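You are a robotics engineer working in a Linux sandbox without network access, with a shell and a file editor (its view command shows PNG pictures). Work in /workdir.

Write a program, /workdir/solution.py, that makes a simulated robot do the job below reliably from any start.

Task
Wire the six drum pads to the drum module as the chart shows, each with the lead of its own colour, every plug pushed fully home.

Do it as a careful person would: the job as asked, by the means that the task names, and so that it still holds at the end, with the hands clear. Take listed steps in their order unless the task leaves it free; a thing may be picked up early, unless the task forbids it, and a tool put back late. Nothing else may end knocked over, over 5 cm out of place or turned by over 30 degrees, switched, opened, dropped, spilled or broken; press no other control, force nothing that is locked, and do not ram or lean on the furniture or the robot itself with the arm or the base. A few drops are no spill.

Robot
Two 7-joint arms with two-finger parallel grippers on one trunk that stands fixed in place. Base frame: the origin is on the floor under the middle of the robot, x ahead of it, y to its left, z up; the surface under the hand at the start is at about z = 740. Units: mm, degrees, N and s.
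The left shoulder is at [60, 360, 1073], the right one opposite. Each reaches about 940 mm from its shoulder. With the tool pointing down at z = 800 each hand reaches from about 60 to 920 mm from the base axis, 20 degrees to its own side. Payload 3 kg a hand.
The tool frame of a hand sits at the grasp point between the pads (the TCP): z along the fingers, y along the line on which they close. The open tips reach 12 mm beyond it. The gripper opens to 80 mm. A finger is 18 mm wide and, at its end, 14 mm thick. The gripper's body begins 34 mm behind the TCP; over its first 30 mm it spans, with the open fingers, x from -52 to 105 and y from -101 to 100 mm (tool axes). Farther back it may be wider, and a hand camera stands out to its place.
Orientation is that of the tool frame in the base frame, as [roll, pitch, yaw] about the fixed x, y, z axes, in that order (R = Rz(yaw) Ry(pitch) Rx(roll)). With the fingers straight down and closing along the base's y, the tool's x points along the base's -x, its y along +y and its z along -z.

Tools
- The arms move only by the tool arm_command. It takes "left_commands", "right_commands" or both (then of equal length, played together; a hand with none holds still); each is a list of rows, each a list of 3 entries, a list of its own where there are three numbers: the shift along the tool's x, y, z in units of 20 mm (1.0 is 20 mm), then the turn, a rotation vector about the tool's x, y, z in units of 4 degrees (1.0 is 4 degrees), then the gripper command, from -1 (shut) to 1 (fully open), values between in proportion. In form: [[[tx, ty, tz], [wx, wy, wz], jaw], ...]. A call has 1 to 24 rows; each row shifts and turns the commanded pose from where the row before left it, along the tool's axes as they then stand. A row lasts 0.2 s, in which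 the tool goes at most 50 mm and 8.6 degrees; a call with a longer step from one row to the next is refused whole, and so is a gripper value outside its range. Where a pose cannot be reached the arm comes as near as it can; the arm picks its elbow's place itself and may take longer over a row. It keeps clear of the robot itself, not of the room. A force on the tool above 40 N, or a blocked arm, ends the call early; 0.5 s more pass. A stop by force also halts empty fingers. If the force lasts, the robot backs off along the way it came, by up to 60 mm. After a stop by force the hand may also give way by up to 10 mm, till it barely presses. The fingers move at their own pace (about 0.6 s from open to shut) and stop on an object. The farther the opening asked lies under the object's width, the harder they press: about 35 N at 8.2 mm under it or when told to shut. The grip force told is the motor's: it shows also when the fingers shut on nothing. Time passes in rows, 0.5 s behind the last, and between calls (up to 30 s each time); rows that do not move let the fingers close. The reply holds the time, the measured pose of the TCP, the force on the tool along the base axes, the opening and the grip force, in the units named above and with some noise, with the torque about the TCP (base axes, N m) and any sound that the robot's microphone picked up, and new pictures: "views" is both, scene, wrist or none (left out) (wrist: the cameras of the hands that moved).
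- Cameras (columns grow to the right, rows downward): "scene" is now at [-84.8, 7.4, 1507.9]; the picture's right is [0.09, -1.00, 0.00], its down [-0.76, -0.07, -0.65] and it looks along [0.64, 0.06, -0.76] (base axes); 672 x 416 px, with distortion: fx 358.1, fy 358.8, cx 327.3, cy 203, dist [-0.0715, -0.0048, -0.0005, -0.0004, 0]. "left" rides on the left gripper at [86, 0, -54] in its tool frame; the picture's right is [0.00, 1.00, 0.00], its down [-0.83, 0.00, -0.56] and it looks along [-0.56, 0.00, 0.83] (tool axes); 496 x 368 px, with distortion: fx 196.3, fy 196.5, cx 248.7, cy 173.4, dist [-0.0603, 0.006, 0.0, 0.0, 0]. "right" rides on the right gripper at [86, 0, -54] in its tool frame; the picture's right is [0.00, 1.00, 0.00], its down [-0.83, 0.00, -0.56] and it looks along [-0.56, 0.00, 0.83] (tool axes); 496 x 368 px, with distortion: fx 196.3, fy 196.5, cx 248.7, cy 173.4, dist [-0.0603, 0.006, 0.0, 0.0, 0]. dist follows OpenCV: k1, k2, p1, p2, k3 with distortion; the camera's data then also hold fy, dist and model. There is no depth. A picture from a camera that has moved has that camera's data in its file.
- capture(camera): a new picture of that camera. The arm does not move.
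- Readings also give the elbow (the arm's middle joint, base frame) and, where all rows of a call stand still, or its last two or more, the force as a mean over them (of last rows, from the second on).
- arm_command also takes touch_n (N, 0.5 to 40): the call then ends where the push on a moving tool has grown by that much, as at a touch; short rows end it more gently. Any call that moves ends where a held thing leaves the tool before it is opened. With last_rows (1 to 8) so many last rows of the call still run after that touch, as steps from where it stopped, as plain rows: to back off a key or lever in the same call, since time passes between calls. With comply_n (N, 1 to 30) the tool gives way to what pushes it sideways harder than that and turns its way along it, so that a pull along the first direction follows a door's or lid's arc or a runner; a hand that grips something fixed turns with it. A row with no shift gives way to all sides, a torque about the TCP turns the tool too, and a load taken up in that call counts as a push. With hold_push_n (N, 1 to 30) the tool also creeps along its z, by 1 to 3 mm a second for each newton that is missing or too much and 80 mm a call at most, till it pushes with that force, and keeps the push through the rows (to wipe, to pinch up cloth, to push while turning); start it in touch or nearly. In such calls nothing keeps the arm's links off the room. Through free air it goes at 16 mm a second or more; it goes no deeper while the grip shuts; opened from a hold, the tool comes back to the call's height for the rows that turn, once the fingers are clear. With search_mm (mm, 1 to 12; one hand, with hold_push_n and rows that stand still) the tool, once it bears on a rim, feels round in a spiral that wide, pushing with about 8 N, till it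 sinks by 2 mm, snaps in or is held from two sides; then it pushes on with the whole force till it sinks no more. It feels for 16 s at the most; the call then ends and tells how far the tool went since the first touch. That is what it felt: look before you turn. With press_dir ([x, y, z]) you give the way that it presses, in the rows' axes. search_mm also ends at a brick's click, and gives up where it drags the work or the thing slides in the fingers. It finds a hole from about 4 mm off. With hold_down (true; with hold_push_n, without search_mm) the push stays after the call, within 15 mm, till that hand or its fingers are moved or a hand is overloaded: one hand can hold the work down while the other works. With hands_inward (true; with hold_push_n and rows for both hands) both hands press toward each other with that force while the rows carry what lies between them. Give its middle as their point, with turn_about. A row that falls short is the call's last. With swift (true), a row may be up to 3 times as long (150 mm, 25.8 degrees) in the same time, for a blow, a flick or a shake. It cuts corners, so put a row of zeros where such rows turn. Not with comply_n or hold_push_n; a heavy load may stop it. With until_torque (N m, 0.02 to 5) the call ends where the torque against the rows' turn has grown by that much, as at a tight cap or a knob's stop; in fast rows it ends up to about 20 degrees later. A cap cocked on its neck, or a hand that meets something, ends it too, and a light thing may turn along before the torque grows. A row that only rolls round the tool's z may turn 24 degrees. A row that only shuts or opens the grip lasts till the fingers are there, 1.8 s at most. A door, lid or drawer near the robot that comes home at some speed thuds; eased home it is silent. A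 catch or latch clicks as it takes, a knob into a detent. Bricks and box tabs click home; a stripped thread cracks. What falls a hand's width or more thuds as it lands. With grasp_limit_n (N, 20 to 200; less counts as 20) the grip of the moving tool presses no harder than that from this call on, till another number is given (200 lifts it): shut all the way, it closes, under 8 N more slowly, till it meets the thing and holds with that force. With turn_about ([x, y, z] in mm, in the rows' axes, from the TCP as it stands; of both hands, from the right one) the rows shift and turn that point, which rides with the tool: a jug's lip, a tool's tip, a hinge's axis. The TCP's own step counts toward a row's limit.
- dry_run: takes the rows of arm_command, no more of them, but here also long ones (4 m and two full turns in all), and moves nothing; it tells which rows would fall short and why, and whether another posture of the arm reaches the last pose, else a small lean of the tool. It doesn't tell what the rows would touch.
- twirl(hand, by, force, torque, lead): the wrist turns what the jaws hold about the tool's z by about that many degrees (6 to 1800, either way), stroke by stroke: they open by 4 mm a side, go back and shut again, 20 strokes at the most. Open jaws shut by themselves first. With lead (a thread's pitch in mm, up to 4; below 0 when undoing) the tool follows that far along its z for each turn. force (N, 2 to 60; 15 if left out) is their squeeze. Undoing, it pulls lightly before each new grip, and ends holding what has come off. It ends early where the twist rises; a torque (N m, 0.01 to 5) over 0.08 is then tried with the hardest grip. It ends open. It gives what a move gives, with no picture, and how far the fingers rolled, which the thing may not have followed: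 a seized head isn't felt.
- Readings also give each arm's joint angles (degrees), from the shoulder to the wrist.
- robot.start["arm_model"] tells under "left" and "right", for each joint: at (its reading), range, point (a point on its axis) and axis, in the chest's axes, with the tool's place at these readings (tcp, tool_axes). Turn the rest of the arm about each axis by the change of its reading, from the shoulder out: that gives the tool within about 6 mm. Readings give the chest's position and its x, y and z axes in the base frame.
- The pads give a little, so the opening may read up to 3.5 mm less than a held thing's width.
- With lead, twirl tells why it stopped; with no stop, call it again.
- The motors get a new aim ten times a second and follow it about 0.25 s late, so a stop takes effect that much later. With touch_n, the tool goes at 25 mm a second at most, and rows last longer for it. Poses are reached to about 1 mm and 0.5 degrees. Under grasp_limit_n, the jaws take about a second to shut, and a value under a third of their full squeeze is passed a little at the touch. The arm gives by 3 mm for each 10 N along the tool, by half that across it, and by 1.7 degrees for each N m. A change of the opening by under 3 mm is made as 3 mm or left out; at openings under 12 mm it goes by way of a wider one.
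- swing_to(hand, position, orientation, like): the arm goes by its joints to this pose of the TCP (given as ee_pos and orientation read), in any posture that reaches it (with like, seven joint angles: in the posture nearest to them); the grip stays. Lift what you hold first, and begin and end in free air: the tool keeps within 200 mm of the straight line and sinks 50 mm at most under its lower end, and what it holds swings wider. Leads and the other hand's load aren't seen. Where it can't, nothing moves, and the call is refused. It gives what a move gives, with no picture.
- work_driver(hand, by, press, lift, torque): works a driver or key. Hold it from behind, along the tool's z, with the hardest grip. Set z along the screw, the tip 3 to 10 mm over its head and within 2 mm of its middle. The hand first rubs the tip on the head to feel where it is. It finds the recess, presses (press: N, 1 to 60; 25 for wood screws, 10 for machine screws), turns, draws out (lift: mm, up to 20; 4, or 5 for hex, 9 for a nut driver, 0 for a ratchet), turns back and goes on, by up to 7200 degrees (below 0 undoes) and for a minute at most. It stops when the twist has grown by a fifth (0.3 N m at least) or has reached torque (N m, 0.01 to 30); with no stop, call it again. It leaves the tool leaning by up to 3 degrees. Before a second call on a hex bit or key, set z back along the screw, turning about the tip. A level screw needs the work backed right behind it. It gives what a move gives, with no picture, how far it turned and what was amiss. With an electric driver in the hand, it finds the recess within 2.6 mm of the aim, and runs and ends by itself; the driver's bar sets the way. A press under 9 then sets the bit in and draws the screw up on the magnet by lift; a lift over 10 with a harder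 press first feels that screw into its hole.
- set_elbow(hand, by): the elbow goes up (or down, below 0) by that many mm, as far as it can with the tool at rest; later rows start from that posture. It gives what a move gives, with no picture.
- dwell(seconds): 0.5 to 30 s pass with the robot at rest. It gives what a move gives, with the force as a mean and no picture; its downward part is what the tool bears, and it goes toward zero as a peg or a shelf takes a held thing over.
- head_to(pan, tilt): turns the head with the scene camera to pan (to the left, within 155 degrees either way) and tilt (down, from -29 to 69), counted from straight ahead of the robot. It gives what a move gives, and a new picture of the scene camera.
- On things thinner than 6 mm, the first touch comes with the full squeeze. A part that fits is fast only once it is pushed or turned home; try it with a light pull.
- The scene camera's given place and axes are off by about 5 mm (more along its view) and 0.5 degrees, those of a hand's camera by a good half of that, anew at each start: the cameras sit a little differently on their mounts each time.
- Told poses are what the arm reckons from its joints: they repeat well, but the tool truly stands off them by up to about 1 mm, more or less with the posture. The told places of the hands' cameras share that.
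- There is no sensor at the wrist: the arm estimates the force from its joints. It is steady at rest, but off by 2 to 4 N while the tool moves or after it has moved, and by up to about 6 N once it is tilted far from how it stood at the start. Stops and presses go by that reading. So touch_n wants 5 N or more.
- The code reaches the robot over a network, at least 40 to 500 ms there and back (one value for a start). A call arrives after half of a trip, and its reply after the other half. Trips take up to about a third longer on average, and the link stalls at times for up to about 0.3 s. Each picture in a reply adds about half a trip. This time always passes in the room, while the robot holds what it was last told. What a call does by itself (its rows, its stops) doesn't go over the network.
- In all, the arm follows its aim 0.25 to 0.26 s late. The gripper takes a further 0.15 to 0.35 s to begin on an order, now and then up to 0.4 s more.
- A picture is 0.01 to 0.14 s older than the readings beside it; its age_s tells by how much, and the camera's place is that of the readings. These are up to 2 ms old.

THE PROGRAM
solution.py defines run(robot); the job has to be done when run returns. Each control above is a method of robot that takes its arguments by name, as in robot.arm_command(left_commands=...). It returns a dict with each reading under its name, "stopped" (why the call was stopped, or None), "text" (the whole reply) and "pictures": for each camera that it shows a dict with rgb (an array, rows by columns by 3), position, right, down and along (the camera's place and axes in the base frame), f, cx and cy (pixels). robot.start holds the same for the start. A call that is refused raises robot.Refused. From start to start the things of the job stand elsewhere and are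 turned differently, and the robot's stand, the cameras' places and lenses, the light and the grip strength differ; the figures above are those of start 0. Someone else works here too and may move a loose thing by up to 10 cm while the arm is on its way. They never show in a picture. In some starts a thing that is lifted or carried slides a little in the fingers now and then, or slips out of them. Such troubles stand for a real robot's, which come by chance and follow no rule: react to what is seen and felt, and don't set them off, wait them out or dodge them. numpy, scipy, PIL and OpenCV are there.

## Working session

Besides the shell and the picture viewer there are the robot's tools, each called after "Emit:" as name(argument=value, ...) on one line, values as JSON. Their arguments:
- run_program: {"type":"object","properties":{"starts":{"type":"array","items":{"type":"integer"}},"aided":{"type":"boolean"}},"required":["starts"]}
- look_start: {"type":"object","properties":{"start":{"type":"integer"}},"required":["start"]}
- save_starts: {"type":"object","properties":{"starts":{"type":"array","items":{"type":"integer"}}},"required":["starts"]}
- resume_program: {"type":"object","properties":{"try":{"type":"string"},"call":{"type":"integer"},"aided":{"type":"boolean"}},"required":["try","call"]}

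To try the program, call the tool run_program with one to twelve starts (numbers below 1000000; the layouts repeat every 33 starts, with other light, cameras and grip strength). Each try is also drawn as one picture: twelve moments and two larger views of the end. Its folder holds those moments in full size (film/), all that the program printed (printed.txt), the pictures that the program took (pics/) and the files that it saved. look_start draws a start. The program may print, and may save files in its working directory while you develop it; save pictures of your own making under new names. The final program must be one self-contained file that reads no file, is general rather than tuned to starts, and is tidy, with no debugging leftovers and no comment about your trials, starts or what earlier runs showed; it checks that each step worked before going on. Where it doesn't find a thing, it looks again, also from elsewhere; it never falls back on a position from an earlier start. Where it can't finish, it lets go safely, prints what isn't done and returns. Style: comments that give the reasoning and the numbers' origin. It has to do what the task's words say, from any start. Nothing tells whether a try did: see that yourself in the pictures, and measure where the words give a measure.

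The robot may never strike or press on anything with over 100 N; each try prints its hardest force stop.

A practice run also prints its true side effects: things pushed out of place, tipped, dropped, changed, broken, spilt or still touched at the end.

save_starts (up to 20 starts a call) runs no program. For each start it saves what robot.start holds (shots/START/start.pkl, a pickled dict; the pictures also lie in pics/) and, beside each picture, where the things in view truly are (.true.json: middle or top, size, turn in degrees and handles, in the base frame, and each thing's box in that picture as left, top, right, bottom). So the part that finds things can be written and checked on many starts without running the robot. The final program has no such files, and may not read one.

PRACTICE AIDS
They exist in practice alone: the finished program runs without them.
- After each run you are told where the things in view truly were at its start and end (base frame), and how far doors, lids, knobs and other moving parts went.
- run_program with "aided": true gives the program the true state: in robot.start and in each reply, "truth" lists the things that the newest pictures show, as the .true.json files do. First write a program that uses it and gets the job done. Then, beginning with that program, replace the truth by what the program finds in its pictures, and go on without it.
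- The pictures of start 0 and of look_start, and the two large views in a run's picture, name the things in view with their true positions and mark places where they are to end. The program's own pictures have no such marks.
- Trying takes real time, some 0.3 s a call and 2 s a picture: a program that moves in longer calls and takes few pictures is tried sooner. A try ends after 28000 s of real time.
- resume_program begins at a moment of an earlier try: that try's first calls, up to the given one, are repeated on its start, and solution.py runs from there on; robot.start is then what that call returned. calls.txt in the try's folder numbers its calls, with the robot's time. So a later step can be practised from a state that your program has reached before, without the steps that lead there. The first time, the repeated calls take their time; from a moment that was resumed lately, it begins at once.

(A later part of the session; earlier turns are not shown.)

```bash
cd /workdir && cat src/b_scene.py src/c_rings.py src/d_plugs.py
```

```text
# ---------------------------------------------------------------- pads and chart

# Hues of the leads once the grey table is taken as white, and how far each may stray.
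HUES = {'red': (2, 12), 'orange': (26, 11), 'yellow': (49, 12), 'green': (120, 35), 'blue': (222, 30)}


def ramp(value, low, high):
    return np.clip((value - low) / (high - low), 0.0, 1.0)


def tints(balanced):
    """How much each pixel of a white-balanced picture has each lead's colour, 0 to 1."""
    hue, saturation, value = cv2.split(cv2.cvtColor(np.float32(balanced), cv2.COLOR_RGB2HSV))
    strong = ramp(saturation, 0.15, 0.42) * ramp(value, 0.25, 0.45)
    return {name: np.float32(strong * ramp(np.abs(wrap(hue - middle)), 1.25 * width, 0.75 * width))
            for name, (middle, width) in HUES.items()}


def name_colours(samples):
    """Gives each of six white-balanced colours a different lead's name, or None if they
    don't sort clearly. White is the one without a hue."""
    samples = np.float32(samples)[None]
    hue, saturation, _ = cv2.cvtColor(samples, cv2.COLOR_RGB2HSV)[0].T
    saturation = saturation / max(saturation.max(), 0.1)
    misfit = np.array([2 * saturation if name == 'white' else
                       np.minimum(np.abs(wrap(hue - HUES[name][0])) / (2 * HUES[name][1]), 2)
                       + 2 * ramp(saturation, 0.3, 0.1) for name in COLOURS]).T
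    rows, columns = linear_sum_assignment(misfit)
    return [COLOURS[c] for c in columns] if misfit[rows, columns].max() < 0.9 else None


def contrast(image, light, dark):
    """At each pixel, the mean under the mask light less the mean under the mask dark."""
    return cv2.filter2D(image, -1, np.float32(light / light.sum() - dark / dark.sum()))


def find_pads(view):
    """The rack and its pads' colours from left to right, or None. Seen from above, each pad
    is a black head (to 32 mm) in a bright rim (36 to 45 mm)."""
    step, columns, rows = 2.0, 800, 350
    corner = np.array([1000.0, 800.0, TABLE + RIM_HEIGHT])
    colours, seen = view.sample(lattice(corner, (0, -step, 0), (-step, 0, 0), columns, rows))
    down, across = step * np.mgrid[-23:24, -23:24]
    radius, sector = np.hypot(down, across), np.floor(np.arctan2(down, across) * 3 / np.pi) % 6
    bright = np.log(colours.max(axis=2) + 10)
    # A rim is bright all the way round, so its dimmest sixth counts.
    match = np.min([contrast(bright, (radius > 36) & (radius < 45) & (sector == k), radius < 32) for k in range(6)], axis=0)
    match = np.clip(match, 0, 0.6) * ndimage.binary_erosion(seen, iterations=20)
    # The peaks are widened, as the camera's error stretches the row by up to 2 %.
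    match = ndimage.gaussian_filter(ndimage.maximum_filter(match, 9), 2)
    best = (0.0, None)
    for yaw in np.arange(-30, 30.1, 0.5):
        shifts = np.outer(PAD_PLACES, unit(yaw + 90)) / step
        total = sum(cv2.warpAffine(match, np.float32([[1, 0, dy], [0, 1, dx]]), (columns, rows)) for dx, dy, _ in shifts)
        r, c = np.unravel_index(total.argmax(), total.shape)
        if total[r, c] > best[0]:
            x, y, _ = corner - (step * r, step * c, 0) - RIM_BACK * unit(yaw)
            best = (total[r, c], Rack(x, y, TABLE, yaw))
    score, rack = best
    if score < 0.25 * len(PAD_PLACES):
        return None
    table = view.sample(lattice(rack.point(30, 300, 0), -5 * rack.left, -5 * rack.inward, 120, 40))[0]
    circle = 40.5 * np.array([unit(angle) for angle in range(0, 360, 6)])
    rims = []
    for middle in rack.point(-RIM_BACK, PAD_PLACES, RIM_HEIGHT):
        # Of the circles near the place expected, the one that is bright all round is the rim.
        near = lattice(middle - (10, 10, 0), (2, 0, 0), (0, 2, 0), 11, 11).reshape(-1, 1, 3)
        circles = view.sample(near + circle)[0]
        rims.append(circles[np.percentile(circles.max(axis=2), 10, axis=1).argmax()].mean(axis=0))
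    names = name_colours(rims / np.median(table, axis=(0, 1)))
    return names and (rack, names)


def read_chart(view, rack):
    """The colours of the chart's lines where they end at inputs 1 to 6, or None. The chart
    stands behind the module; its inputs are six equal cells of a dark strip on white."""
    step = 2.0
    colours, _ = view.sample(lattice(rack.point(-170, 340, 300), -step * rack.left, -step * UP, 340, 190))
    bright = np.log(colours.mean(axis=2) + 10)
    down, across = step * np.mgrid[-36:37, -105:106]
    best = (0.0,)
    for width in range(300, 375, 6):
        for slant in np.arange(-9, 9.1, 1.5):
            (cos, sin, _) = unit(slant)
            u, v = across * cos + down * sin, down * cos - across * sin
            beyond, beside = np.abs(u) - width / 2, (v > 0) & (v < 40)
            match = (contrast(bright, (beyond < 0) & (v < 0) & (v > -10), (beyond < 0) & (v > 0) & (v < 10))
                     + contrast(bright, beside & (beyond > 0) & (beyond < 10), beside & (beyond < 0) & (beyond > -10))) / 2
            if match.max() > best[0]:
                best = (match.max(), np.unravel_index(match.argmax(), match.shape), width, cos, sin)
    if best[0] < 0.5:
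        return None
    _, (row, column), width, cos, sin = best
    ends = []
    for number in range(6):
        # The lines run straight down for their last 20 mm.
        v, u = np.mgrid[-20:-4, -20:21]
        u = u + (number - 2.5) * width / 6
        where = [row + (u * sin + v * cos) / step, column + (u * cos - v * sin) / step]
        cell = np.stack([ndimage.map_coordinates(colours[..., k], where, order=1, mode='nearest').mean(axis=0)
                         for k in range(3)], -1)
        cell = cell / np.maximum(np.median(cell, axis=0), 1)
        ends.append(cell[np.ptp(cell, axis=1).argmax()])
    return name_colours(ends)


# ---------------------------------------------------------------- socket rings

def peak_offset(before, at, after):
    """Top of the parabola through three neighbouring samples."""
    bend = before - 2 * at + after
    return 0.5 * (before - after) / bend if bend < 0 else 0.0


def find_rings(view, rack, doubt):
    """Pixels of the grey socket rings, as {place: pixel}. The picture is unrolled onto the
    front face, where every ring is the same circle (19 mm, with an 8 mm hole). doubt is how
    far the rack may stand from where it is thought to be."""
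    half_width, half_height, size = 450, 55, 12
    grid = lattice(rack.point(0, half_width, SOCKET_HEIGHT + half_height), -rack.left, -UP,
                   2 * half_width + 1, 2 * half_height + 1)
    colours, seen = view.sample(grid)
    radius = np.hypot(*np.mgrid[-size:size + 1, -size:size + 1])
    ring = cv2.GaussianBlur(((radius > 4) & (radius < 9.5)).astype(np.float32), (0, 0), 0.8)
    match = np.pad(cv2.matchTemplate(colours.min(axis=2), ring, cv2.TM_CCOEFF_NORMED), size)
    match[~ndimage.binary_erosion(seen, iterations=size)] = 0
    # First the shift of the whole rack is voted on, which keeps digits and neighbours out.
    # A ring that stands off the assumed face shows where its line of sight meets that face.
    before, aside = np.mgrid[-doubt:doubt + 1, -doubt:doubt + 1].reshape(2, -1, 1)
    eye_before, eye_along, eye_height = rack.local(view.place)
    stretch = eye_before / (eye_before - before)
    rows = half_height + (eye_height - SOCKET_HEIGHT) * (stretch - 1) + np.zeros(len(SOCKET_PLACES))
    columns = half_width - eye_along - (np.array(SOCKET_PLACES) + aside - eye_along) * stretch
    sure = ndimage.gaussian_filter(ndimage.maximum_filter(np.maximum(match - 0.5, 0), 5), 1.5)
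    best = ndimage.map_coordinates(sure, [rows, columns], order=1).sum(axis=1).argmax()
    found = {}
    for place, r, c in zip(SOCKET_PLACES, np.rint(rows[best]).astype(int), np.rint(columns[best]).astype(int)):
        near = match[max(r - 5, 0):r + 6, max(c - 5, 0):c + 6]
        if near.shape != (11, 11):
            continue
        i, j = np.unravel_index(near.argmax(), near.shape)
        if near[i, j] < 0.72 or min(i, j) == 0 or max(i, j) == 10:
            continue
        drop = r + i - 5 + peak_offset(*near[i - 1:i + 2, j]) - half_height
        along = half_width - (c + j - 5 + peak_offset(*near[i, j - 1:j + 2]))
        found[place] = view.project(rack.point(0, along, SOCKET_HEIGHT - drop))
    return found


def fit_rack(sightings, rack, mount):
    """Rack and camera mount that best explain the rings of (view, rings) pairs. Views with
    the hand turned and leant in different ways tell the two apart. Returns them with the
    typical miss in pixels."""
    def misses(x):
        trial = Rack(*x[:4])
        out = []
        for view, rings in sightings:
            view.set_mount(x[4:])
            out.append((view.project(trial.socket(list(rings))) - list(rings.values())).ravel())
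        return np.concatenate(out)

    def cost(x):
        # The task puts a hand camera within about 3 mm and 0.3 degrees of its told pose.
        return np.concatenate([misses(x) / 0.4, x[4:7] / 3.0, x[7:] / 0.3, [(x[2] - TABLE) / 3.0]])

    x = least_squares(cost, [*rack.origin, rack.yaw, *mount], loss='soft_l1', f_scale=1.5).x
    return Rack(*x[:4]), x[4:], float(np.median(np.abs(misses(x))))


# ---------------------------------------------------------------- plugs and cables

FINGER_ROW = 223                # a hand camera's rows from here on may show its own fingers


def patch(along, across):
    """Points 1 mm apart over a rectangle in a plug's own axes, mirrored to both sides."""
    a, b = np.meshgrid(np.arange(along[0], along[1] + 0.01), np.arange(across[0], across[1] + 0.01))
    return np.stack([np.tile(a.ravel(), 2), np.concatenate([b.ravel(), -b.ravel()])], 1)


# What a plug looks like from above, as areas in its own axes. The barrel is judged by its
# outer strips, which a mere cable doesn't fill; the black boot and the cable behind it tell
# the rear from the bare pin.
AREAS = {'barrel': patch((-15, 15), (2.5, 6.5)), 'flanks': patch((-15, 15), (7.5, 10.5)),
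         'ahead': patch((17, 21), (0.5, 6.5)), 'behind': patch((-21, -17), (0.5, 6.5)),
         'boot': patch((-24, -17), (0.5, 2.5)), 'by boot': patch((-25, -19), (6.0, 8.0)),
         'cable': patch((-37, -28), (0.5, 1.5)), 'by cable': patch((-37, -28), (5.0, 7.0))}
AREA_POINTS = np.vstack(list(AREAS.values()))


def weights(**parts):
    """Weights on AREA_POINTS that sum the named areas' means with the given factors."""
    return np.concatenate([np.full(len(area), parts.get(name.replace(' ', '_'), 0.0) / len(area))
                           for name, area in AREAS.items()])


BARREL_LOOK = weights(barrel=1.0, flanks=-0.6, ahead=-0.2, behind=-0.2)     # on the lead's colour
CABLE_LOOK = weights(cable=1.0, by_cable=-1.0)                              # likewise
BOOT_LOOK = weights(boot=1.0, by_boot=-0.5, cable=-0.3, by_cable=-0.3, ahead=-0.2)      # on black


class Plug:
    """A plug on the table: the middle of its barrel and the heading of its pin."""

    def __init__(self, colour, middle, heading, score=1.0):
        self.colour, self.middle, self.heading, self.score = colour, np.array(middle, float), wrap(heading), score

    def point(self, along, across=0.0):
        along, across = np.asarray(along, float)[..., None], np.asarray(across, float)[..., None]
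        return self.middle + along * unit(self.heading) + across * unit(self.heading + 90)

    def height_at(self, points, margin):
        """How high the plug, widened by margin, stands over the table at these points."""
        along, across = ((points - self.middle) @ unit(self.heading + turned) for turned in (0, 90))
        radius = np.where(np.abs(along) < SHOULDER + margin, BARREL_R, PIN_R + 0.5)
        within = (along > BOOT_END - margin) & (along < TIP + margin) & (np.abs(across) < radius + margin)
        return within * (BARREL_R + radius)


class TopView:
    """A hand picture unrolled onto the level of the plugs' axes, 1 mm a pixel, rows along
    the base's x and columns along its y."""

    def __init__(self, view, rack, middle, half_depth, half_width, level=BARREL_R):
        self.eye, self.table = view.place, rack.origin[2]
        self.corner = np.array([middle[0] - half_depth, middle[1] - half_width, self.table + level])
        grid = lattice(self.corner, (0, 1, 0), (1, 0, 0), 2 * half_width + 1, 2 * half_depth + 1)
        colours, seen = view.sample(grid)
        self.seen = seen & (view.project(grid)[..., 1] < FINGER_ROW) & (rack.local(grid)[0] > 3)
        # Most of what is seen is table: it gives the white point and, locally, the light.
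        grey = np.median(colours[self.seen], axis=0) if self.seen.any() else np.ones(3)
        balanced = np.where(self.seen[..., None], colours / np.maximum(grey, 1.0), 1.0)
        light = cv2.medianBlur(np.uint8(np.clip(100 * balanced.mean(axis=2), 20, 255)), 61) / 100.0
        balanced = balanced / light[..., None]
        self.tint = tints(balanced)
        coloured = np.clip(sum(self.tint.values()), 0, 1)
        least, most = balanced.min(axis=2), balanced.max(axis=2)
        # White plastic is at least 5 % brighter than the table and has a shadow beside it.
        self.tint['white'] = np.float32((ramp(least, 1.0, 1.17) - 0.4 * ramp(most, 1.0, 0.75)) * (1 - coloured))
        self.black = np.float32(ramp(most, 0.62, 0.32))
        ridge = cv2.morphologyEx(cv2.GaussianBlur(least, (0, 0), 0.8), cv2.MORPH_TOPHAT, np.ones((9, 9)))
        self.white_cable = np.float32(ramp(ridge, 0.08, 0.16) * ramp(least, 1.0, 1.08) * ramp(coloured, 0.4, 0.1))
        self.cable = np.float32(np.maximum(ramp(coloured, 0.3, 0.7), self.white_cable))

    def index(self, points):
        """Row and column at which points of any height show."""
        sight = np.asarray(points) - self.eye
        on_level = self.eye + sight * (self.corner[2] - self.eye[2]) / sight[..., 2:]
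        return np.moveaxis((on_level - self.corner)[..., :2], -1, 0)

    def read(self, image, points, outside=0.0):
        return ndimage.map_coordinates(image, self.index(points), order=1, cval=outside)

    def likeness(self, plug):
        """0 to about 1. Barrel, boot and cable multiply, so no one of them passes alone."""
        points = plug.point(*AREA_POINTS.T)
        tint, black = self.read(self.tint[plug.colour], points), self.read(self.black, points)
        return float(max(BARREL_LOOK @ tint, 0) * (0.45 + 0.6 * BOOT_LOOK @ black) * (0.75 + 0.3 * CABLE_LOOK @ tint))

    def refine(self, plug):
        """The best-fitting plug near this one, by ever finer steps."""
        best = Plug(plug.colour, plug.middle, plug.heading, self.likeness(plug))
        for step in (1.6, 0.8, 0.4, 0.2):
            for _ in range(6):
                trials = [Plug(best.colour, best.point(a * step, b * step), best.heading + 3 * c * step)
                          for a, b, c in np.vstack([np.eye(3), -np.eye(3)])]
                for trial in trials:
                    trial.score = self.likeness(trial)
                top = max(trials, key=lambda trial: trial.score)
                if top.score <= best.score:
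                    break
                best = top
        return best

    def covering(self, plug, start, end):
        """How many square millimetres of cable lie over this stretch of the plug's axis. One
        that crosses it makes 25 or more."""
        points = plug.point(*patch((start, end), (0.5, 2.5)).T)
        over = sum(self.read(self.tint[name], points).sum() for name in HUES if name != plug.colour)
        # Its own colour doesn't show on the barrel, nor white on the pin: they show to both sides.
        sides = plug.point(*patch((start, end), (9.5, 14.5)).T)
        for image in (self.white_cable, self.tint[plug.colour] * (plug.colour != 'white')):
            over += self.read(image, sides).reshape(2, -1).sum(axis=1).min()
        return over

    def lead(self, colour):
        """Where cable of this colour shows."""
        return self.white_cable if colour == 'white' else self.tint[colour]

    def follow(self, colour, point, heading, length):
        """Points 8 mm apart along a cable, with the way gone and its heading there. Looking 20 mm
        ahead bridges the cables that cross it; where one hides it, the way goes straight on."""
        ahead = np.arange(4, 21, 4)[:, None]
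        for way in range(8, length, 8):
            looks = {bend: self.read(self.lead(colour), point + ahead * unit(heading + bend)).mean() - abs(bend) / 300
                     for bend in range(-40, 41, 8)}
            bend = max(looks, key=looks.get)
            heading += bend * (looks[bend] > 0.1)
            point = point + 8 * unit(heading)
            if looks[bend] > 0.1:
                yield way, point, heading

    def edge_crossings(self, colour, rack):
        """Where this colour's cable runs over the table's front edge."""
        line = rack.point(TABLE_DEPTH - 15, np.arange(-500, 501, 2), CABLE_R)
        strength = self.read(self.lead(colour), line)
        runs, count = ndimage.label(strength > 0.4)
        return [line[runs == run + 1].mean(axis=0) for run in range(count)]

    def plugs(self, least):
        """All plugs in view with at least this likeness, the surest first. A coarse search over
        headings at 2 mm a pixel gives the candidates."""
        def halve(image):
            return cv2.GaussianBlur(image, (0, 0), 0.8)[::2, ::2].copy()

        black, tint = halve(self.black), {name: halve(self.tint[name]) for name in COLOURS}
        scores = {name: [] for name in COLOURS}
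        headings = np.arange(0, 360, 10)
        for heading in headings:
            cells = tuple(np.rint(Plug(None, (0, 0, 0), heading).point(*AREA_POINTS.T)[:, :2].T / 2).astype(int) + 20)
            kernels = np.zeros((2, 41, 41), np.float32)
            np.add.at(kernels[0], cells, BARREL_LOOK + 0.2 * CABLE_LOOK)
            np.add.at(kernels[1], cells, 0.4 * BOOT_LOOK)
            boot = cv2.filter2D(black, -1, kernels[1], borderType=cv2.BORDER_CONSTANT)
            for name in COLOURS:
                scores[name].append(boot + cv2.filter2D(tint[name], -1, kernels[0], borderType=cv2.BORDER_CONSTANT))
        found = []
        for name in COLOURS:
            stack = np.array(scores[name])
            top = stack.max(axis=0)
            peaks = np.argwhere((top == ndimage.maximum_filter(top, 7)) & (top > 0.45))
            for r, c in sorted(peaks, key=lambda peak: -top[tuple(peak)])[:6]:
                found.append(self.refine(Plug(name, self.corner + (2 * r, 2 * c, 0), headings[stack[:, r, c].argmax()])))
        kept = []
        for plug in sorted(found, key=lambda plug: -plug.score):
            # No two plugs share a barrel or a boot.
            if plug.score > least and all(np.linalg.norm(plug.point([0, -20]) - other.point([0, -20]), axis=1).min() > 8
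                                          for other in kept):
                kept.append(plug)
        return kept
```

Emit:
run_program(starts=[102,103,104,106,107,108,109,110,111,112,114,115])

```text
start 102: the program ran to its end; ended at 743 s after 431 calls; force stops 1, the hardest at 40 N; side effects: none; picture: runs/024_start102/film.png
truly, at the start (base frame, mm): red lead middle [595.0, 211.0, 743.0]; red plug middle [580.0, 30.0, 747.0], turned 162.0 degrees; red plug middle [622.0, 32.0, 747.0], turned 175.0 degrees; white lead middle [440.0, 370.0, 743.0]; white plug middle [421.0, 189.0, 747.0], turned 8.0 degrees; white plug middle [463.0, 190.0, 747.0], turned 175.0 degrees; green lead middle [504.0, 190.0, 743.0]; green plug middle [466.0, 10.0, 747.0], turned 5.0 degrees; green plug middle [507.0, 12.0, 747.0], turned -179.0 degrees; yellow lead middle [456.0, -290.0, 743.0]; yellow plug middle [423.0, -109.0, 747.0], turned -179.0 degrees; yellow plug middle [466.0, -112.0, 747.0], turned 5.0 degrees; blue lead middle [580.0, -310.0, 743.0]; blue plug middle [574.0, -128.0, 747.0], turned -2.0 degrees; blue plug middle [616.0, -133.0, 747.0], turned 168.0 degrees; orange lead middle [520.0, -264.0, 743.0]
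truly, at the end (base frame, mm): red lead middle [517.0, 214.0, 753.0]; red plug middle [663.0, 39.0, 776.0], turned 91.0 degrees; red plug middle [663.0, 375.0, 776.0], turned 147.0 degrees; white lead middle [501.0, 170.0, 759.0]; white plug middle [663.0, 265.0, 776.0], turned -90.0 degrees; white plug middle [663.0, 75.0, 776.0], turned -89.0 degrees; green lead middle [496.0, 95.0, 754.0]; green plug middle [663.0, -33.0, 776.0], turned -84.0 degrees; green plug middle [663.0, 155.0, 776.0], turned -87.0 degrees; yellow lead middle [501.0, -94.0, 754.0]; yellow plug middle [663.0, -185.0, 776.0], turned -83.0 degrees; yellow plug middle [663.0, 3.0, 776.0], turned -92.0 degrees; blue lead middle [490.0, -200.0, 755.0]; blue plug middle [663.0, -105.0, 776.0], turned 89.0 degrees; blue plug middle [663.0, -295.0, 776.0], turned 90.0 degrees; orange lead middle [508.0, -234.0, 755.0]
All six pads are wired.

start 103: the program ran to its end; ended at 826 s after 402 calls; force stops 0; side effects: none; picture: runs/024_start103/film.png
truly, at the start (base frame, mm): red lead middle [561.0, 310.0, 743.0]; red plug middle [546.0, 129.0, 747.0], turned 162.0 degrees; red plug middle [588.0, 130.0, 747.0], turned 175.0 degrees; white lead middle [399.0, 378.0, 743.0]; white plug middle [381.0, 197.0, 747.0], turned 9.0 degrees; white plug middle [423.0, 198.0, 747.0], turned 176.0 degrees; green lead middle [461.0, 278.0, 743.0]; green plug middle [431.0, 97.0, 747.0], turned 5.0 degrees; green plug middle [472.0, 99.0, 747.0], turned -179.0 degrees; yellow lead middle [325.0, -156.0, 729.0]; yellow plug middle [348.0, 23.0, 747.0], turned -17.0 degrees; yellow plug middle [388.0, 10.0, 747.0], turned -18.0 degrees; blue lead middle [500.0, -234.0, 744.0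]; blue plug middle [536.0, -54.0, 747.0], turned -14.0 degrees; blue plug middle [575.0, -71.0, 747.0], turned -15.0 degrees; orange lead middle [465.0, -240.0, 745.0]
truly, at the end (base frame, mm): red lead middle [468.0, 256.0, 753.0]; red plug middle [613.0, 89.0, 776.0], turned -92.0 degrees; red plug middle [613.0, 425.0, 776.0], turned 90.0 degrees; white lead middle [450.0, 196.0, 755.0]; white plug middle [613.0, 315.0, 776.0], turned -94.0 degrees; white plug middle [613.0, 125.0, 776.0], turned -91.0 degrees; green lead middle [445.0, 147.0, 755.0]; green plug middle [613.0, 17.0, 776.0], turned 94.0 degrees; green plug middle [613.0, 205.0, 776.0], turned -91.0 degrees; yellow lead middle [450.0, -43.0, 754.0]; yellow plug middle [613.0, -135.0, 776.0], turned -89.0 degrees; yellow plug middle [613.0, 53.0, 776.0], turned 83.0 degrees; blue lead middle [441.0, -163.0, 753.0]; blue plug middle [613.0, -55.0, 776.0], turned 89.0 degrees; blue plug middle [613.0, -245.0, 776.0], turned 90.0 degrees; orange lead middle [463.0, -180.0, 755.0]
All six pads are wired.

start 104: the program ran to its end; ended at 754 s after 410 calls; force stops 0; side effects: none; picture: runs/024_start104/film.png
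truly, at the start (base frame, mm): red lead middle [621.0, 355.0, 743.0]; red plug middle [604.0, 175.0, 747.0], turned 161.0 degrees; red plug middle [646.0, 176.0, 747.0], turned 175.0 degrees; white lead middle [416.0, 443.0, 743.0]; white plug middle [396.0, 263.0, 747.0], turned 6.0 degrees; white plug middle [438.0, 263.0, 747.0], turned 176.0 degrees; green lead middle [496.0, 342.0, 743.0]; green plug middle [463.0, 163.0, 747.0], turned 2.0 degrees; green plug middle [505.0, 160.0, 747.0], turned 172.0 degrees; yellow lead middle [463.0, -108.0, 743.0]; yellow plug middle [419.0, 67.0, 747.0], turned -178.0 degrees; yellow plug middle [460.0, 73.0, 747.0], turned -179.0 degrees; blue lead middle [643.0, -217.0, 743.0]; blue plug middle [609.0, -40.0, 747.0], turned -166.0 degrees; blue plug middle [642.0, -37.0, 747.0], turned -179.0 degrees; orange lead middle [560.0, -106.0, 743.0]
truly, at the end (base frame, mm): red lead middle [569.0, 382.0, 757.0]; red plug middle [663.0, 189.0, 776.0], turned -90.0 degrees; red plug middle [663.0, 525.0, 776.0], turned 89.0 degrees; white lead middle [506.0, 308.0, 754.0]; white plug middle [663.0, 415.0, 776.0], turned 101.0 degrees; white plug middle [663.0, 225.0, 776.0], turned -102.0 degrees; green lead middle [493.0, 239.0, 754.0]; green plug middle [663.0, 117.0, 776.0], turned 90.0 degrees; green plug middle [663.0, 305.0, 776.0], turned -92.0 degrees; yellow lead middle [500.0, 55.0, 754.0]; yellow plug middle [663.0, -35.0, 776.0], turned 90.0 degrees; yellow plug middle [663.0, 153.0, 776.0], turned 88.0 degrees; blue lead middle [491.0, -44.0, 753.0]; blue plug middle [663.0, 45.0, 776.0], turned 90.0 degrees; blue plug middle [663.0, -145.0, 776.0], turned 90.0 degrees; orange lead middle [509.0, -84.0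, 756.0]
All six pads are wired.

start 106: the program ran to its end; ended at 640 s after 382 calls; force stops 0; side effects: none; picture: runs/024_start106/film.png
truly, at the start (base frame, mm): red lead middle [500.0, 234.0, 743.0]; red plug middle [478.0, 54.0, 747.0], turned 160.0 degrees; red plug middle [520.0, 54.0, 747.0], turned 173.0 degrees; white lead middle [359.0, 235.0, 743.0]; white plug middle [307.0, 61.0, 747.0], turned -4.0 degrees; white plug middle [348.0, 54.0, 747.0], turned 166.0 degrees; green lead middle [430.0, 195.0, 743.0]; green plug middle [404.0, 15.0, 747.0], turned 4.0 degrees; green plug middle [446.0, 13.0, 747.0], turned 174.0 degrees; yellow lead middle [376.0, -284.0, 743.0]; yellow plug middle [312.0, -114.0, 747.0], turned -172.0 degrees; yellow plug middle [353.0, -104.0, 747.0], turned -172.0 degrees; blue lead middle [527.0, -227.0, 743.0]; blue plug middle [488.0, -53.0, 747.0], turned 16.0 degrees; blue plug middle [530.0, -45.0, 747.0], turned -170.0 degrees; orange lead middle [463.0, -306.0, 743.0]
truly, at the end (base frame, mm): red lead middle [415.0, 207.0, 753.0]; red plug middle [563.0, 39.0, 776.0], turned 90.0 degrees; red plug middle [563.0, 375.0, 776.0], turned 90.0 degrees; white lead middle [403.0, 158.0, 754.0]; white plug middle [563.0, 265.0, 776.0], turned -94.0 degrees; white plug middle [563.0, 75.0, 776.0], turned -91.0 degrees; green lead middle [394.0, 90.0, 753.0]; green plug middle [563.0, -33.0, 776.0], turned -44.0 degrees; green plug middle [563.0, 155.0, 776.0], turned -90.0 degrees; yellow lead middle [400.0, -95.0, 757.0]; yellow plug middle [563.0, -185.0, 776.0], turned -89.0 degrees; yellow plug middle [563.0, 3.0, 776.0], turned 74.0 degrees; blue lead middle [401.0,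 -205.0, 753.0]; blue plug middle [563.0, -105.0, 776.0], turned 92.0 degrees; blue plug middle [563.0, -295.0, 776.0], turned 90.0 degrees; orange lead middle [440.0, -261.0, 778.0]
All six pads are wired.

start 107: the program ran to its end; ended at 655 s after 402 calls; force stops 0; side effects: none; picture: runs/024_start107/film.png
truly, at the start (base frame, mm): red lead middle [564.0, 277.0, 743.0]; red plug middle [543.0, 103.0, 747.0], turned 59.0 degrees; red plug middle [584.0, 94.0, 747.0], turned 164.0 degrees; white lead middle [398.0, 248.0, 743.0]; white plug middle [363.0, 69.0, 747.0], turned 1.0 degrees; white plug middle [404.0, 66.0, 747.0], turned 171.0 degrees; green lead middle [480.0, 310.0, 743.0]; green plug middle [455.0, 130.0, 747.0], turned 4.0 degrees; green plug middle [497.0, 129.0, 747.0], turned 174.0 degrees; yellow lead middle [376.0, -240.0, 743.0]; yellow plug middle [365.0, -59.0, 747.0], turned 171.0 degrees; yellow plug middle [407.0, -61.0, 747.0], turned 171.0 degrees; blue lead middle [557.0, -242.0, 744.0]; blue plug middle [548.0, -63.0, 747.0], turned 178.0 degrees; blue plug middle [590.0, -62.0, 747.0], turned 175.0 degrees; orange lead middle [496.0, -214.0, 744.0]
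truly, at the end (base frame, mm): red lead middle [486.0, 190.0, 758.0]; red plug middle [613.0, 39.0, 776.0], turned -97.0 degrees; red plug middle [613.0, 375.0, 776.0], turned 90.0 degrees; white lead middle [447.0, 170.0, 755.0]; white plug middle [613.0, 265.0, 776.0], turned -92.0 degrees; white plug middle [613.0, 75.0, 776.0], turned 136.0 degrees; green lead middle [468.0, 123.0, 755.0]; green plug middle [613.0, -33.0, 776.0], turned 92.0 degrees; green plug middle [613.0, 155.0, 776.0], turned 90.0 degrees; yellow lead middle [450.0, -93.0, 754.0]; yellow plug middle [613.0, -185.0, 776.0], turned -99.0 degrees; yellow plug middle [613.0, 3.0, 776.0], turned -74.0 degrees; blue lead middle [538.0, -258.0, 755.0]; blue plug middle [613.0, -105.0, 776.0], turned 88.0 degrees; blue plug middle [613.0, -295.0, 776.0], turned 90.0 degrees; orange lead middle [520.0, -268.0, 757.0]
All six pads are wired.

start 108: the program ran to its end; ended at 779 s after 423 calls; force stops 0; side effects: none; picture: runs/024_start108/film.png
truly, at the start (base frame, mm): red lead middle [673.0, 338.0, 744.0]; red plug middle [650.0, 158.0, 747.0], turned -1.0 degrees; red plug middle [693.0, 157.0, 747.0], turned -1.0 degrees; white lead middle [586.0, 364.0, 743.0]; white plug middle [469.0, 222.0, 747.0], turned -8.0 degrees; white plug middle [504.0, 205.0, 747.0], turned 149.0 degrees; green lead middle [603.0, 252.0, 744.0]; green plug middle [537.0, 83.0, 747.0], turned -21.0 degrees; green plug middle [581.0, 71.0, 747.0], turned -13.0 degrees; yellow lead middle [500.0, -253.0, 743.0]; yellow plug middle [466.0, -74.0, 747.0], turned 179.0 degrees; yellow plug middle [508.0, -71.0, 747.0], turned 178.0 degrees; blue lead middle [658.0, -223.0,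 743.0]; blue plug middle [645.0, -42.0, 747.0], turned 4.0 degrees; blue plug middle [687.0, -44.0, 747.0], turned 174.0 degrees; orange lead middle [574.0, -226.0, 743.0]
truly, at the end (base frame, mm): red lead middle [621.0, 287.0, 757.0]; red plug middle [713.0, 89.0, 776.0], turned -90.0 degrees; red plug middle [713.0, 425.0, 776.0], turned 90.0 degrees; white lead middle [556.0, 209.0, 754.0]; white plug middle [713.0, 315.0, 776.0], turned -91.0 degrees; white plug middle [713.0, 125.0, 776.0], turned -90.0 degrees; green lead middle [544.0, 140.0, 752.0]; green plug middle [713.0, 17.0, 776.0], turned 90.0 degrees; green plug middle [713.0, 205.0, 776.0], turned -92.0 degrees; yellow lead middle [566.0, -75.0, 754.0]; yellow plug middle [713.0, -135.0, 776.0], turned 86.0 degrees; yellow plug middle [713.0, 53.0, 776.0], turned 92.0 degrees; blue lead middle [546.0, -129.0, 755.0]; blue plug middle [713.0, -55.0, 776.0], turned 90.0 degrees; blue plug middle [713.0, -245.0, 776.0], turned 89.0 degrees; orange lead middle [559.0, -180.0, 758.0]
All six pads are wired.

start 109: the program ran to its end; ended at 661 s after 414 calls; force stops 0; side effects: none; picture: runs/024_start109/film.png
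truly, at the start (base frame, mm): red lead middle [654.0, 239.0, 743.0]; red plug middle [640.0, 58.0, 747.0], turned 162.0 degrees; red plug middle [682.0, 60.0, 747.0], turned 176.0 degrees; white lead middle [530.0, 331.0, 745.0]; white plug middle [466.0, 160.0, 747.0], turned -19.0 degrees; white plug middle [490.0, 157.0, 747.0], turned -160.0 degrees; green lead middle [535.0, 265.0, 744.0]; green plug middle [557.0, 84.0, 747.0], turned -171.0 degrees; green plug middle [597.0, 95.0, 747.0], turned -168.0 degrees; yellow lead middle [488.0, -179.0, 743.0]; yellow plug middle [465.0, 1.0, 747.0], turned 175.0 degrees; yellow plug middle [507.0, 1.0, 747.0], turned 175.0 degrees; blue lead middle [659.0, -299.0, 744.0]; blue plug middle [658.0, -113.0, 747.0], turned -3.0 degrees; blue plug middle [696.0, -128.0, 747.0], turned 179.0 degrees; orange lead middle [621.0, -265.0, 744.0]
truly, at the end (base frame, mm): red lead middle [615.0, 280.0, 762.0]; red plug middle [713.0, 89.0, 776.0], turned 91.0 degrees; red plug middle [713.0, 425.0, 776.0], turned 92.0 degrees; white lead middle [561.0, 196.0, 757.0]; white plug middle [713.0, 315.0, 776.0], turned 91.0 degrees; white plug middle [713.0, 125.0, 776.0], turned 86.0 degrees; green lead middle [546.0, 144.0, 754.0]; green plug middle [713.0, 17.0, 776.0], turned 89.0 degrees; green plug middle [713.0, 205.0, 776.0], turned -89.0 degrees; yellow lead middle [550.0, -43.0, 755.0]; yellow plug middle [713.0, -135.0, 776.0], turned 85.0 degrees; yellow plug middle [713.0, 53.0, 776.0], turned -99.0 degrees; blue lead middle [633.0, -209.0, 757.0]; blue plug middle [713.0, -55.0, 776.0], turned 89.0 degrees; blue plug middle [713.0, -245.0, 776.0], turned 90.0 degrees; orange lead middle [640.0, -204.0, 754.0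]
All six pads are wired.

start 110: the program ran to its end; ended at 909 s after 523 calls; force stops 0; side effects: none; picture: runs/024_start110/film.png
truly, at the start (base frame, mm): red lead middle [566.0, 288.0, 743.0]; red plug middle [551.0, 113.0, 747.0], turned 74.0 degrees; red plug middle [592.0, 106.0, 747.0], turned 167.0 degrees; white lead middle [424.0, 350.0, 744.0]; white plug middle [366.0, 178.0, 747.0], turned -8.0 degrees; white plug middle [407.0, 169.0, 747.0], turned -6.0 degrees; green lead middle [444.0, 369.0, 745.0]; green plug middle [453.0, 190.0, 747.0], turned -156.0 degrees; green plug middle [494.0, 193.0, 747.0], turned -166.0 degrees; yellow lead middle [402.0, -109.0, 743.0]; yellow plug middle [384.0, 68.0, 747.0], turned -176.0 degrees; yellow plug middle [426.0, 73.0, 747.0], turned -176.0 degrees; blue lead middle [572.0, -255.0, 744.0]; blue plug middle [536.0, -80.0, 747.0], turned 12.0 degrees; blue plug middle [578.0, -73.0, 747.0], turned -173.0 degrees; orange lead middle [543.0, -227.0, 743.0]
truly, at the end (base frame, mm): red lead middle [465.0, 240.0, 760.0]; red plug middle [613.0, 89.0, 776.0], turned 93.0 degrees; red plug middle [613.0, 425.0, 776.0], turned 91.0 degrees; white lead middle [450.0, 231.0, 756.0]; white plug middle [613.0, 315.0, 776.0], turned 91.0 degrees; white plug middle [613.0, 125.0, 776.0], turned 96.0 degrees; green lead middle [440.0, 161.0, 753.0]; green plug middle [568.0, 6.0, 751.0], turned -96.0 degrees; green plug middle [613.0, 205.0, 776.0], turned -100.0 degrees; yellow lead middle [452.0, -40.0, 753.0]; yellow plug middle [613.0, -135.0, 776.0], turned 89.0 degrees; yellow plug middle [613.0, 53.0, 776.0], turned 89.0 degrees; blue lead middle [511.0, -212.0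, 753.0]; blue plug middle [613.0, -55.0, 776.0], turned 90.0 degrees; blue plug middle [613.0, -245.0, 776.0], turned 89.0 degrees; orange lead middle [533.0, -223.0, 758.0]
Not done: the green lead is not home in input 4.
The last trouble: the fingers missed the cable

start 111: the program ran to its end; ended at 950 s after 485 calls; force stops 1, the hardest at 40 N; side effects: none; picture: runs/024_start111/film.png
truly, at the start (base frame, mm): red lead middle [601.0, 315.0, 743.0]; red plug middle [594.0, 133.0, 747.0], turned 170.0 degrees; red plug middle [635.0, 137.0, 747.0], turned 177.0 degrees; white lead middle [522.0, 422.0, 743.0]; white plug middle [419.0, 272.0, 747.0], turned -15.0 degrees; white plug middle [458.0, 253.0, 747.0], turned -59.0 degrees; green lead middle [538.0, 300.0, 744.0]; green plug middle [499.0, 122.0, 747.0], turned 180.0 degrees; green plug middle [540.0, 119.0, 747.0], turned 172.0 degrees; yellow lead middle [376.0, -118.0, 729.0]; yellow plug middle [398.0, 61.0, 747.0], turned -17.0 degrees; yellow plug middle [438.0, 48.0, 747.0], turned -18.0 degrees; blue lead middle [612.0, -177.0, 745.0]; blue plug middle [600.0, 2.0, 747.0], turned -8.0 degrees; blue plug middle [649.0, -3.0, 747.0], turned -29.0 degrees; orange lead middle [543.0, -160.0, 743.0]
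truly, at the end (base frame, mm): red lead middle [567.0, 319.0, 764.0]; red plug middle [663.0, 139.0, 776.0], turned 48.0 degrees; red plug middle [663.0, 475.0, 776.0], turned 90.0 degrees; white lead middle [500.0, 268.0, 754.0]; white plug middle [663.0, 365.0, 776.0], turned 91.0 degrees; white plug middle [663.0, 175.0, 776.0], turned 90.0 degrees; green lead middle [490.0, 165.0, 754.0]; green plug middle [663.0, 67.0, 776.0], turned 79.0 degrees; green plug middle [663.0, 255.0, 776.0], turned -94.0 degrees; yellow lead middle [502.0, 7.0, 754.0]; yellow plug middle [663.0, -85.0, 776.0], turned -90.0 degrees; yellow plug middle [663.0, 103.0, 776.0], turned -90.0 degrees; blue lead middle [501.0, -104.0, 757.0]; blue plug middle [663.0, -5.0, 776.0], turned 100.0 degrees; blue plug middle [663.0, -195.0, 776.0], turned -90.0 degrees; orange lead middle [509.0, -137.0, 756.0]
All six pads are wired.

start 112: the program ran to its end; ended at 631 s after 376 calls; force stops 0; side effects: none; picture: runs/024_start112/film.png
truly, at the start (base frame, mm): red lead middle [509.0, 261.0, 743.0]; red plug middle [491.0, 85.0, 747.0], turned 61.0 degrees; red plug middle [532.0, 79.0, 747.0], turned 168.0 degrees; white lead middle [395.0, 261.0, 744.0]; white plug middle [306.0, 100.0, 747.0], turned 158.0 degrees; white plug middle [352.0, 88.0, 747.0], turned -156.0 degrees; green lead middle [380.0, 243.0, 744.0]; green plug middle [401.0, 65.0, 747.0], turned -170.0 degrees; green plug middle [440.0, 69.0, 747.0], turned -166.0 degrees; yellow lead middle [371.0, -346.0, 743.0]; yellow plug middle [321.0, -171.0, 747.0], turned -176.0 degrees; yellow plug middle [362.0, -165.0, 747.0], turned -177.0 degrees; blue lead middle [528.0, -265.0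, 743.0]; blue plug middle [488.0, -88.0, 747.0], turned 13.0 degrees; blue plug middle [530.0, -83.0, 747.0], turned -177.0 degrees; orange lead middle [430.0, -238.0, 743.0]
truly, at the end (base frame, mm): red lead middle [426.0, 192.0, 755.0]; red plug middle [563.0, 39.0, 776.0], turned -94.0 degrees; red plug middle [563.0, 375.0, 776.0], turned 91.0 degrees; white lead middle [397.0, 186.0, 754.0]; white plug middle [563.0, 265.0, 776.0], turned -92.0 degrees; white plug middle [563.0, 75.0, 776.0], turned 89.0 degrees; green lead middle [400.0, 61.0, 754.0]; green plug middle [563.0, 155.0, 776.0], turned 90.0 degrees; green plug middle [563.0, -33.0, 776.0], turned 96.0 degrees; yellow lead middle [400.0, -86.0, 753.0]; yellow plug middle [563.0, -185.0, 776.0], turned -91.0 degrees; yellow plug middle [563.0, 3.0, 776.0], turned -91.0 degrees; blue lead middle [466.0, -249.0, 756.0]; blue plug middle [563.0, -105.0, 776.0], turned 92.0 degrees; blue plug middle [563.0, -295.0, 776.0], turned 90.0 degrees; orange lead middle [412.0, -235.0, 753.0]
All six pads are wired.

start 114: the program ran to its end; ended at 814 s after 470 calls; force stops 0; side effects: none; picture: runs/024_start114/film.png
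truly, at the start (base frame, mm): red lead middle [632.0, 420.0, 744.0]; red plug middle [589.0, 244.0, 747.0], turned 169.0 degrees; red plug middle [631.0, 239.0, 747.0], turned 9.0 degrees; white lead middle [417.0, 354.0, 743.0]; white plug middle [419.0, 172.0, 747.0], turned 13.0 degrees; white plug middle [461.0, 178.0, 747.0], turned -177.0 degrees; green lead middle [600.0, 306.0, 743.0]; green plug middle [556.0, 130.0, 747.0], turned 1.0 degrees; green plug middle [597.0, 124.0, 747.0], turned 166.0 degrees; yellow lead middle [443.0, -185.0, 743.0]; yellow plug middle [416.0, -5.0, 747.0], turned 177.0 degrees; yellow plug middle [458.0, -4.0, 747.0], turned 176.0 degrees; blue lead middle [562.0, -174.0, 746.0]; blue plug middle [574.0, -2.0, 747.0], turned 1.0 degrees; blue plug middle [619.0, 2.0, 747.0], turned -17.0 degrees; orange lead middle [534.0, -208.0, 744.0]
truly, at the end (base frame, mm): red lead middle [569.0, 335.0, 758.0]; red plug middle [663.0, 139.0, 776.0], turned -90.0 degrees; red plug middle [663.0, 475.0, 776.0], turned 89.0 degrees; white lead middle [499.0, 272.0, 754.0]; white plug middle [663.0, 365.0, 776.0], turned 100.0 degrees; white plug middle [663.0, 175.0, 776.0], turned -86.0 degrees; green lead middle [587.0, 317.0, 747.0]; green plug middle [663.0, 255.0, 776.0], turned -117.0 degrees; green plug middle [597.0, 121.0, 747.0], turned 121.0 degrees; yellow lead middle [503.0, 11.0, 753.0]; yellow plug middle [663.0, -85.0, 776.0], turned 87.0 degrees; yellow plug middle [663.0, 103.0, 776.0], turned 83.0 degrees; blue lead middle [557.0, -163.0, 763.0]; blue plug middle [663.0, -5.0, 776.0], turned -90.0 degrees; blue plug middle [663.0, -195.0, 776.0], turned -90.0 degrees; orange lead middle [532.0, -143.0, 787.0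]
Not done: the green lead is not home in input 4.
The last trouble: the fingers closed to 22 mm, which is not the barrel

start 115: the program ran to its end; ended at 725 s after 443 calls; force stops 0; side effects: none; picture: runs/024_start115/film.png
truly, at the start (base frame, mm): red lead middle [665.0, 275.0, 743.0]; red plug middle [642.0, 95.0, 747.0], turned 159.0 degrees; red plug middle [684.0, 95.0, 747.0], turned 173.0 degrees; white lead middle [507.0, 410.0, 743.0]; white plug middle [479.0, 230.0, 747.0], turned 3.0 degrees; white plug middle [520.0, 229.0, 747.0], turned 173.0 degrees; green lead middle [592.0, 285.0, 743.0]; green plug middle [560.0, 106.0, 747.0], turned 2.0 degrees; green plug middle [601.0, 103.0, 747.0], turned 172.0 degrees; yellow lead middle [519.0, -170.0, 743.0]; yellow plug middle [460.0, 5.0, 747.0], turned -172.0 degrees; yellow plug middle [502.0, 6.0, 747.0], turned -175.0 degrees; blue lead middle [656.0, -262.0, 743.0]; blue plug middle [632.0, -82.0, 747.0], turned 11.0 degrees; blue plug middle [674.0, -81.0, 747.0], turned 177.0 degrees; orange lead middle [592.0, -307.0, 744.0]
truly, at the end (base frame, mm): red lead middle [618.0, 286.0, 757.0]; red plug middle [713.0, 89.0, 776.0], turned -91.0 degrees; red plug middle [713.0, 425.0, 776.0], turned 90.0 degrees; white lead middle [556.0, 208.0, 754.0]; white plug middle [713.0, 315.0, 776.0], turned -90.0 degrees; white plug middle [713.0, 125.0, 776.0], turned -83.0 degrees; green lead middle [543.0, 139.0, 754.0]; green plug middle [713.0, 17.0, 776.0], turned 85.0 degrees; green plug middle [713.0, 205.0, 776.0], turned -90.0 degrees; yellow lead middle [551.0, -46.0, 753.0]; yellow plug middle [713.0, -135.0, 776.0], turned -91.0 degrees;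 yellow plug middle [713.0, 53.0, 776.0], turned -100.0 degrees; blue lead middle [542.0, -146.0, 753.0]; blue plug middle [713.0, -55.0, 776.0], turned 88.0 degrees; blue plug middle [713.0, -245.0, 776.0], turned 89.0 degrees; orange lead middle [559.0, -184.0, 756.0]
All six pads are wired.
```

```bash
cd /workdir && cat rep.sh st.py | head -40; grep -v -E '  push|touch|regrip|ready|fed|socket|swung' runs/024_start110/log.txt | cut -c1-190 | tail -90
```

```text
#!/bin/bash
# short report of runs; repeated lines are counted
for d in runs/$1; do echo "== $d: $(grep -c SEATED $d/log.txt) seated, $(tail -1 $d/log.txt | cut -c1-40) order: $(grep SEATED $d/log.txt | awk '{printf "%s%d ",substr($4,1,1),$5}')"; grep -E "SETBACK|HEARD|CRASH|Error|DRAG|CHECK|missing|shed|trail.*stopped|STOPPED" $d/log.txt | cut -c1-${2:-100} | awk '{k=$0; sub(/^ *[0-9]+ c[0-9]+/,"",k); k=substr(k,1,28); if(k==p){n++}else{if(n)print "      +" n; n=0; print}; p=k} END{if(n)print "      +" n}' | head -${3:-14}; done
# one line per grip
import sys,glob,re
for d in sorted(glob.glob('runs/'+sys.argv[1])):
    out=''
    for l in open(d+'/log.txt'):
        w=l.split()
        if len(w)<3: continue
        v=lambda: ' '.join(re.search(r'\[(.*?)\]',l).group(1).split())
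        if w[2]=='close':
            m=re.search(r'\] (\S+) (\S+) (\w+) turned (\S+) lean (\S+) tips (\S+) (\S+) (\S+) cost (\S+)',l).groups()
            out+='\n%s:%s %s h%s s%s %s%+d L%d t%s c%s'%(d.split('start')[-1],w[1],','.join('%.0f'%float(x) for x in v().split()),m[0],m[1],m[2][0],float(m[3]),float(m[4]),m[5],m[8])
        elif w[2]=='touch': out+=' e'+w[5]
        elif w[2]=='gap': out+=' g'+w[3]
        elif w[2] in('fed','searched'): out+=' %s[%s]'%(w[2][0].upper(),v())
        elif w[2]=='socket' and 'SEATED' not in out[-3:] and not out.endswith('OK'): out+=' (out%s h%s)'%(w[5],w[9])
        elif w[2]=='push': out+=' %s'%w[3].replace('.0','')
        elif w[2]=='SEATED': out+=' OK'
        elif w[2]=='SETBACK': out+=' !'+l.split(': ',1)[1].strip()[:28]
    print('\n'.join(x for x in out.splitlines() if len(sys.argv)<3 or re.search(sys.argv[2],x)))
  340 c210 blue -90.0 [(array([  80., -130.]), 97, 0.82)] 3.5
  345 c212 close [  80.3 -128.9] 97 0.9 ends turned -90.0 lean 0.0 tips 10.7 0.0 0.0 cost 3.4
  354 c217 gap 31.0
  393 c243 SEATED blue -90.0
  395 c246 turn -170.0
  395 c246 yellow -170.0 [(array([194.,  28.]), 99, 0.65), (array([236.,  23.]), 99, 0.63)] 0.5
  401 c248 close [234.9  23.7] 97 0.82 sides turned 0.0 lean 0.0 tips 0.6 -4.0 0.0 cost 0.3
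  412 c255 gap 13.3
  444 c276 SEATED yellow -170.0
  447 c279 turn -54.0
  447 c279 orange -54.0 [(array([ 176., -122.]), 109, 0.8)] 0.3
  452 c281 close [ 176.  -119.8] 108 0.83 sides turned 0.0 lean 0.0 tips 0.6 -4.0 0.0 cost 0.3
  461 c286 gap 13.3
  482 c298 SEATED orange -54.0
  485 c301 turn 18.0
  485 c301 yellow 18.0 [(array([194.,  25.]), 95, 0.67)] 0.4
  490 c303 close [193.3  25.4] 94 0.84 sides turned 0.0 lean 0.0 tips 0.6 -4.0 0.0 cost 0.3
  499 c308 gap 13.6
  521 c321 SEATED yellow 18.0
  531 c327 turn -18.0
  531 c327 green -18.0 [(array([168., 140.]), -67, 0.79)] 29.1
  535 c329 pluck cost 28.5 cover 88 score 0.93
  535 c329 DRAG [168. 141.] -66 at 64 79 cost 3.5
  547 c335 gap 4.0
  547 c335   spot [146. 166.] -66
  568 c339   trail [183. 248.  42.] [-0.8 -1.3 -0.9] 4.0
  577 c345 turn -18.0
  577 c345 green -18.0 [(array([164., 156.]), -116, 0.77)] 4.8
  581 c347 close [161.8 155.2] -118 0.82 ends turned 90.0 lean 0.0 tips 10.7 0.0 0.0 cost 4.6
  591 c354 gap 31.0
  617 c372 turn 90.0
  617 c372 white 90.0 [(array([140., 142.]), -78, 0.89)] 0.2
  623 c374 close [139.7 138.9] -78 0.83 sides turned 0.0 lean 0.0 tips 0.6 -4.0 0.0 cost 0.2
  633 c381 gap 13.6
  655 c393 SEATED white 90.0
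  657 c396 turn -18.0
  657 c396 green -18.0 [(array([ 53., -28.]), -39, 0.77)] inf
  661 c398 pluck cost inf cover 0 score 0.87
  661 c398 DRAG [ 55. -23.] -44 at 64 -95 cost 5.0
  673 c403 gap 0.0
  673 c403 SETBACK: the fingers missed the cable
  682 c408 turn -18.0
  682 c408 green -18.0 [(array([ 54., -28.]), -39, 0.8)] inf
  686 c410 pluck cost inf cover 0 score 0.88
  686 c410 DRAG [ 56. -23.] -44 at 64 -95 cost 3.9
  699 c417 gap 0.0
  699 c417 SETBACK: the fingers missed the cable
  709 c422 turn -18.0
  709 c422 green -18.0 [(array([ 54., -28.]), -39, 0.78)] inf
  713 c424 pluck cost inf cover 0 score 0.89
  713 c424 DRAG [ 56. -23.] -44 at 64 -95 cost 2.8
  726 c431 gap 0.0
  726 c431 SETBACK: the fingers missed the cable
  737 c437 turn -18.0
  737 c437 green -18.0 [(array([ 53., -28.]), -39, 0.77)] inf
  742 c439 pluck cost inf cover 0 score 0.89
  742 c439 DRAG [ 56. -23.] -44 at 64 -95 cost 4.7
  755 c446 gap 0.0
  755 c446 SETBACK: the fingers missed the cable
  764 c451 turn -18.0
  764 c451 green -18.0 [(array([ 54., -28.]), -39, 0.77)] inf
  769 c453 pluck cost inf cover 0 score 0.88
  769 c453 DRAG [ 56. -23.] -44 at 64 -95 cost 5.1
  782 c460 gap 0.0
  782 c460 SETBACK: the fingers missed the cable
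  793 c466 turn -18.0
  793 c466 green -18.0 [(array([ 54., -28.]), -39, 0.76)] inf
  797 c468 pluck cost inf cover 0 score 0.89
  797 c468 DRAG [ 56. -23.] -44 at 64 -95 cost 3.4
  809 c473 gap 0.0
  809 c473 SETBACK: the fingers missed the cable
  818 c478 turn -18.0
  818 c478 green -18.0 [(array([ 54., -28.]), -39, 0.76)] inf
  822 c480 pluck cost inf cover 0 score 0.87
  822 c480 DRAG [ 56. -23.] -44 at 64 -95 cost 3.4
  835 c486 gap 0.0
  835 c486 SETBACK: the fingers missed the cable
  845 c492 turn -18.0
  845 c492 green -18.0 [(array([ 54., -29.]), -39, 0.77)] inf
  849 c494 pluck cost inf cover 2 score 0.87
  849 c494 DRAG [ 56. -23.] -44 at 64 -95 cost 3.3
  861 c499 gap 0.0
  861 c499 SETBACK: the fingers missed the cable
  871 c504 turn -18.0
  871 c504 green -18.0 [(array([ 54., -28.]), -39, 0.78)] inf
  875 c506 pluck cost inf cover 1 score 0.88
  875 c506 DRAG [ 56. -23.] -44 at 64 -95 cost 3.0
  886 c511 gap 0.0
  886 c511 SETBACK: the fingers missed the cable
  909 c523 DONE 11
```

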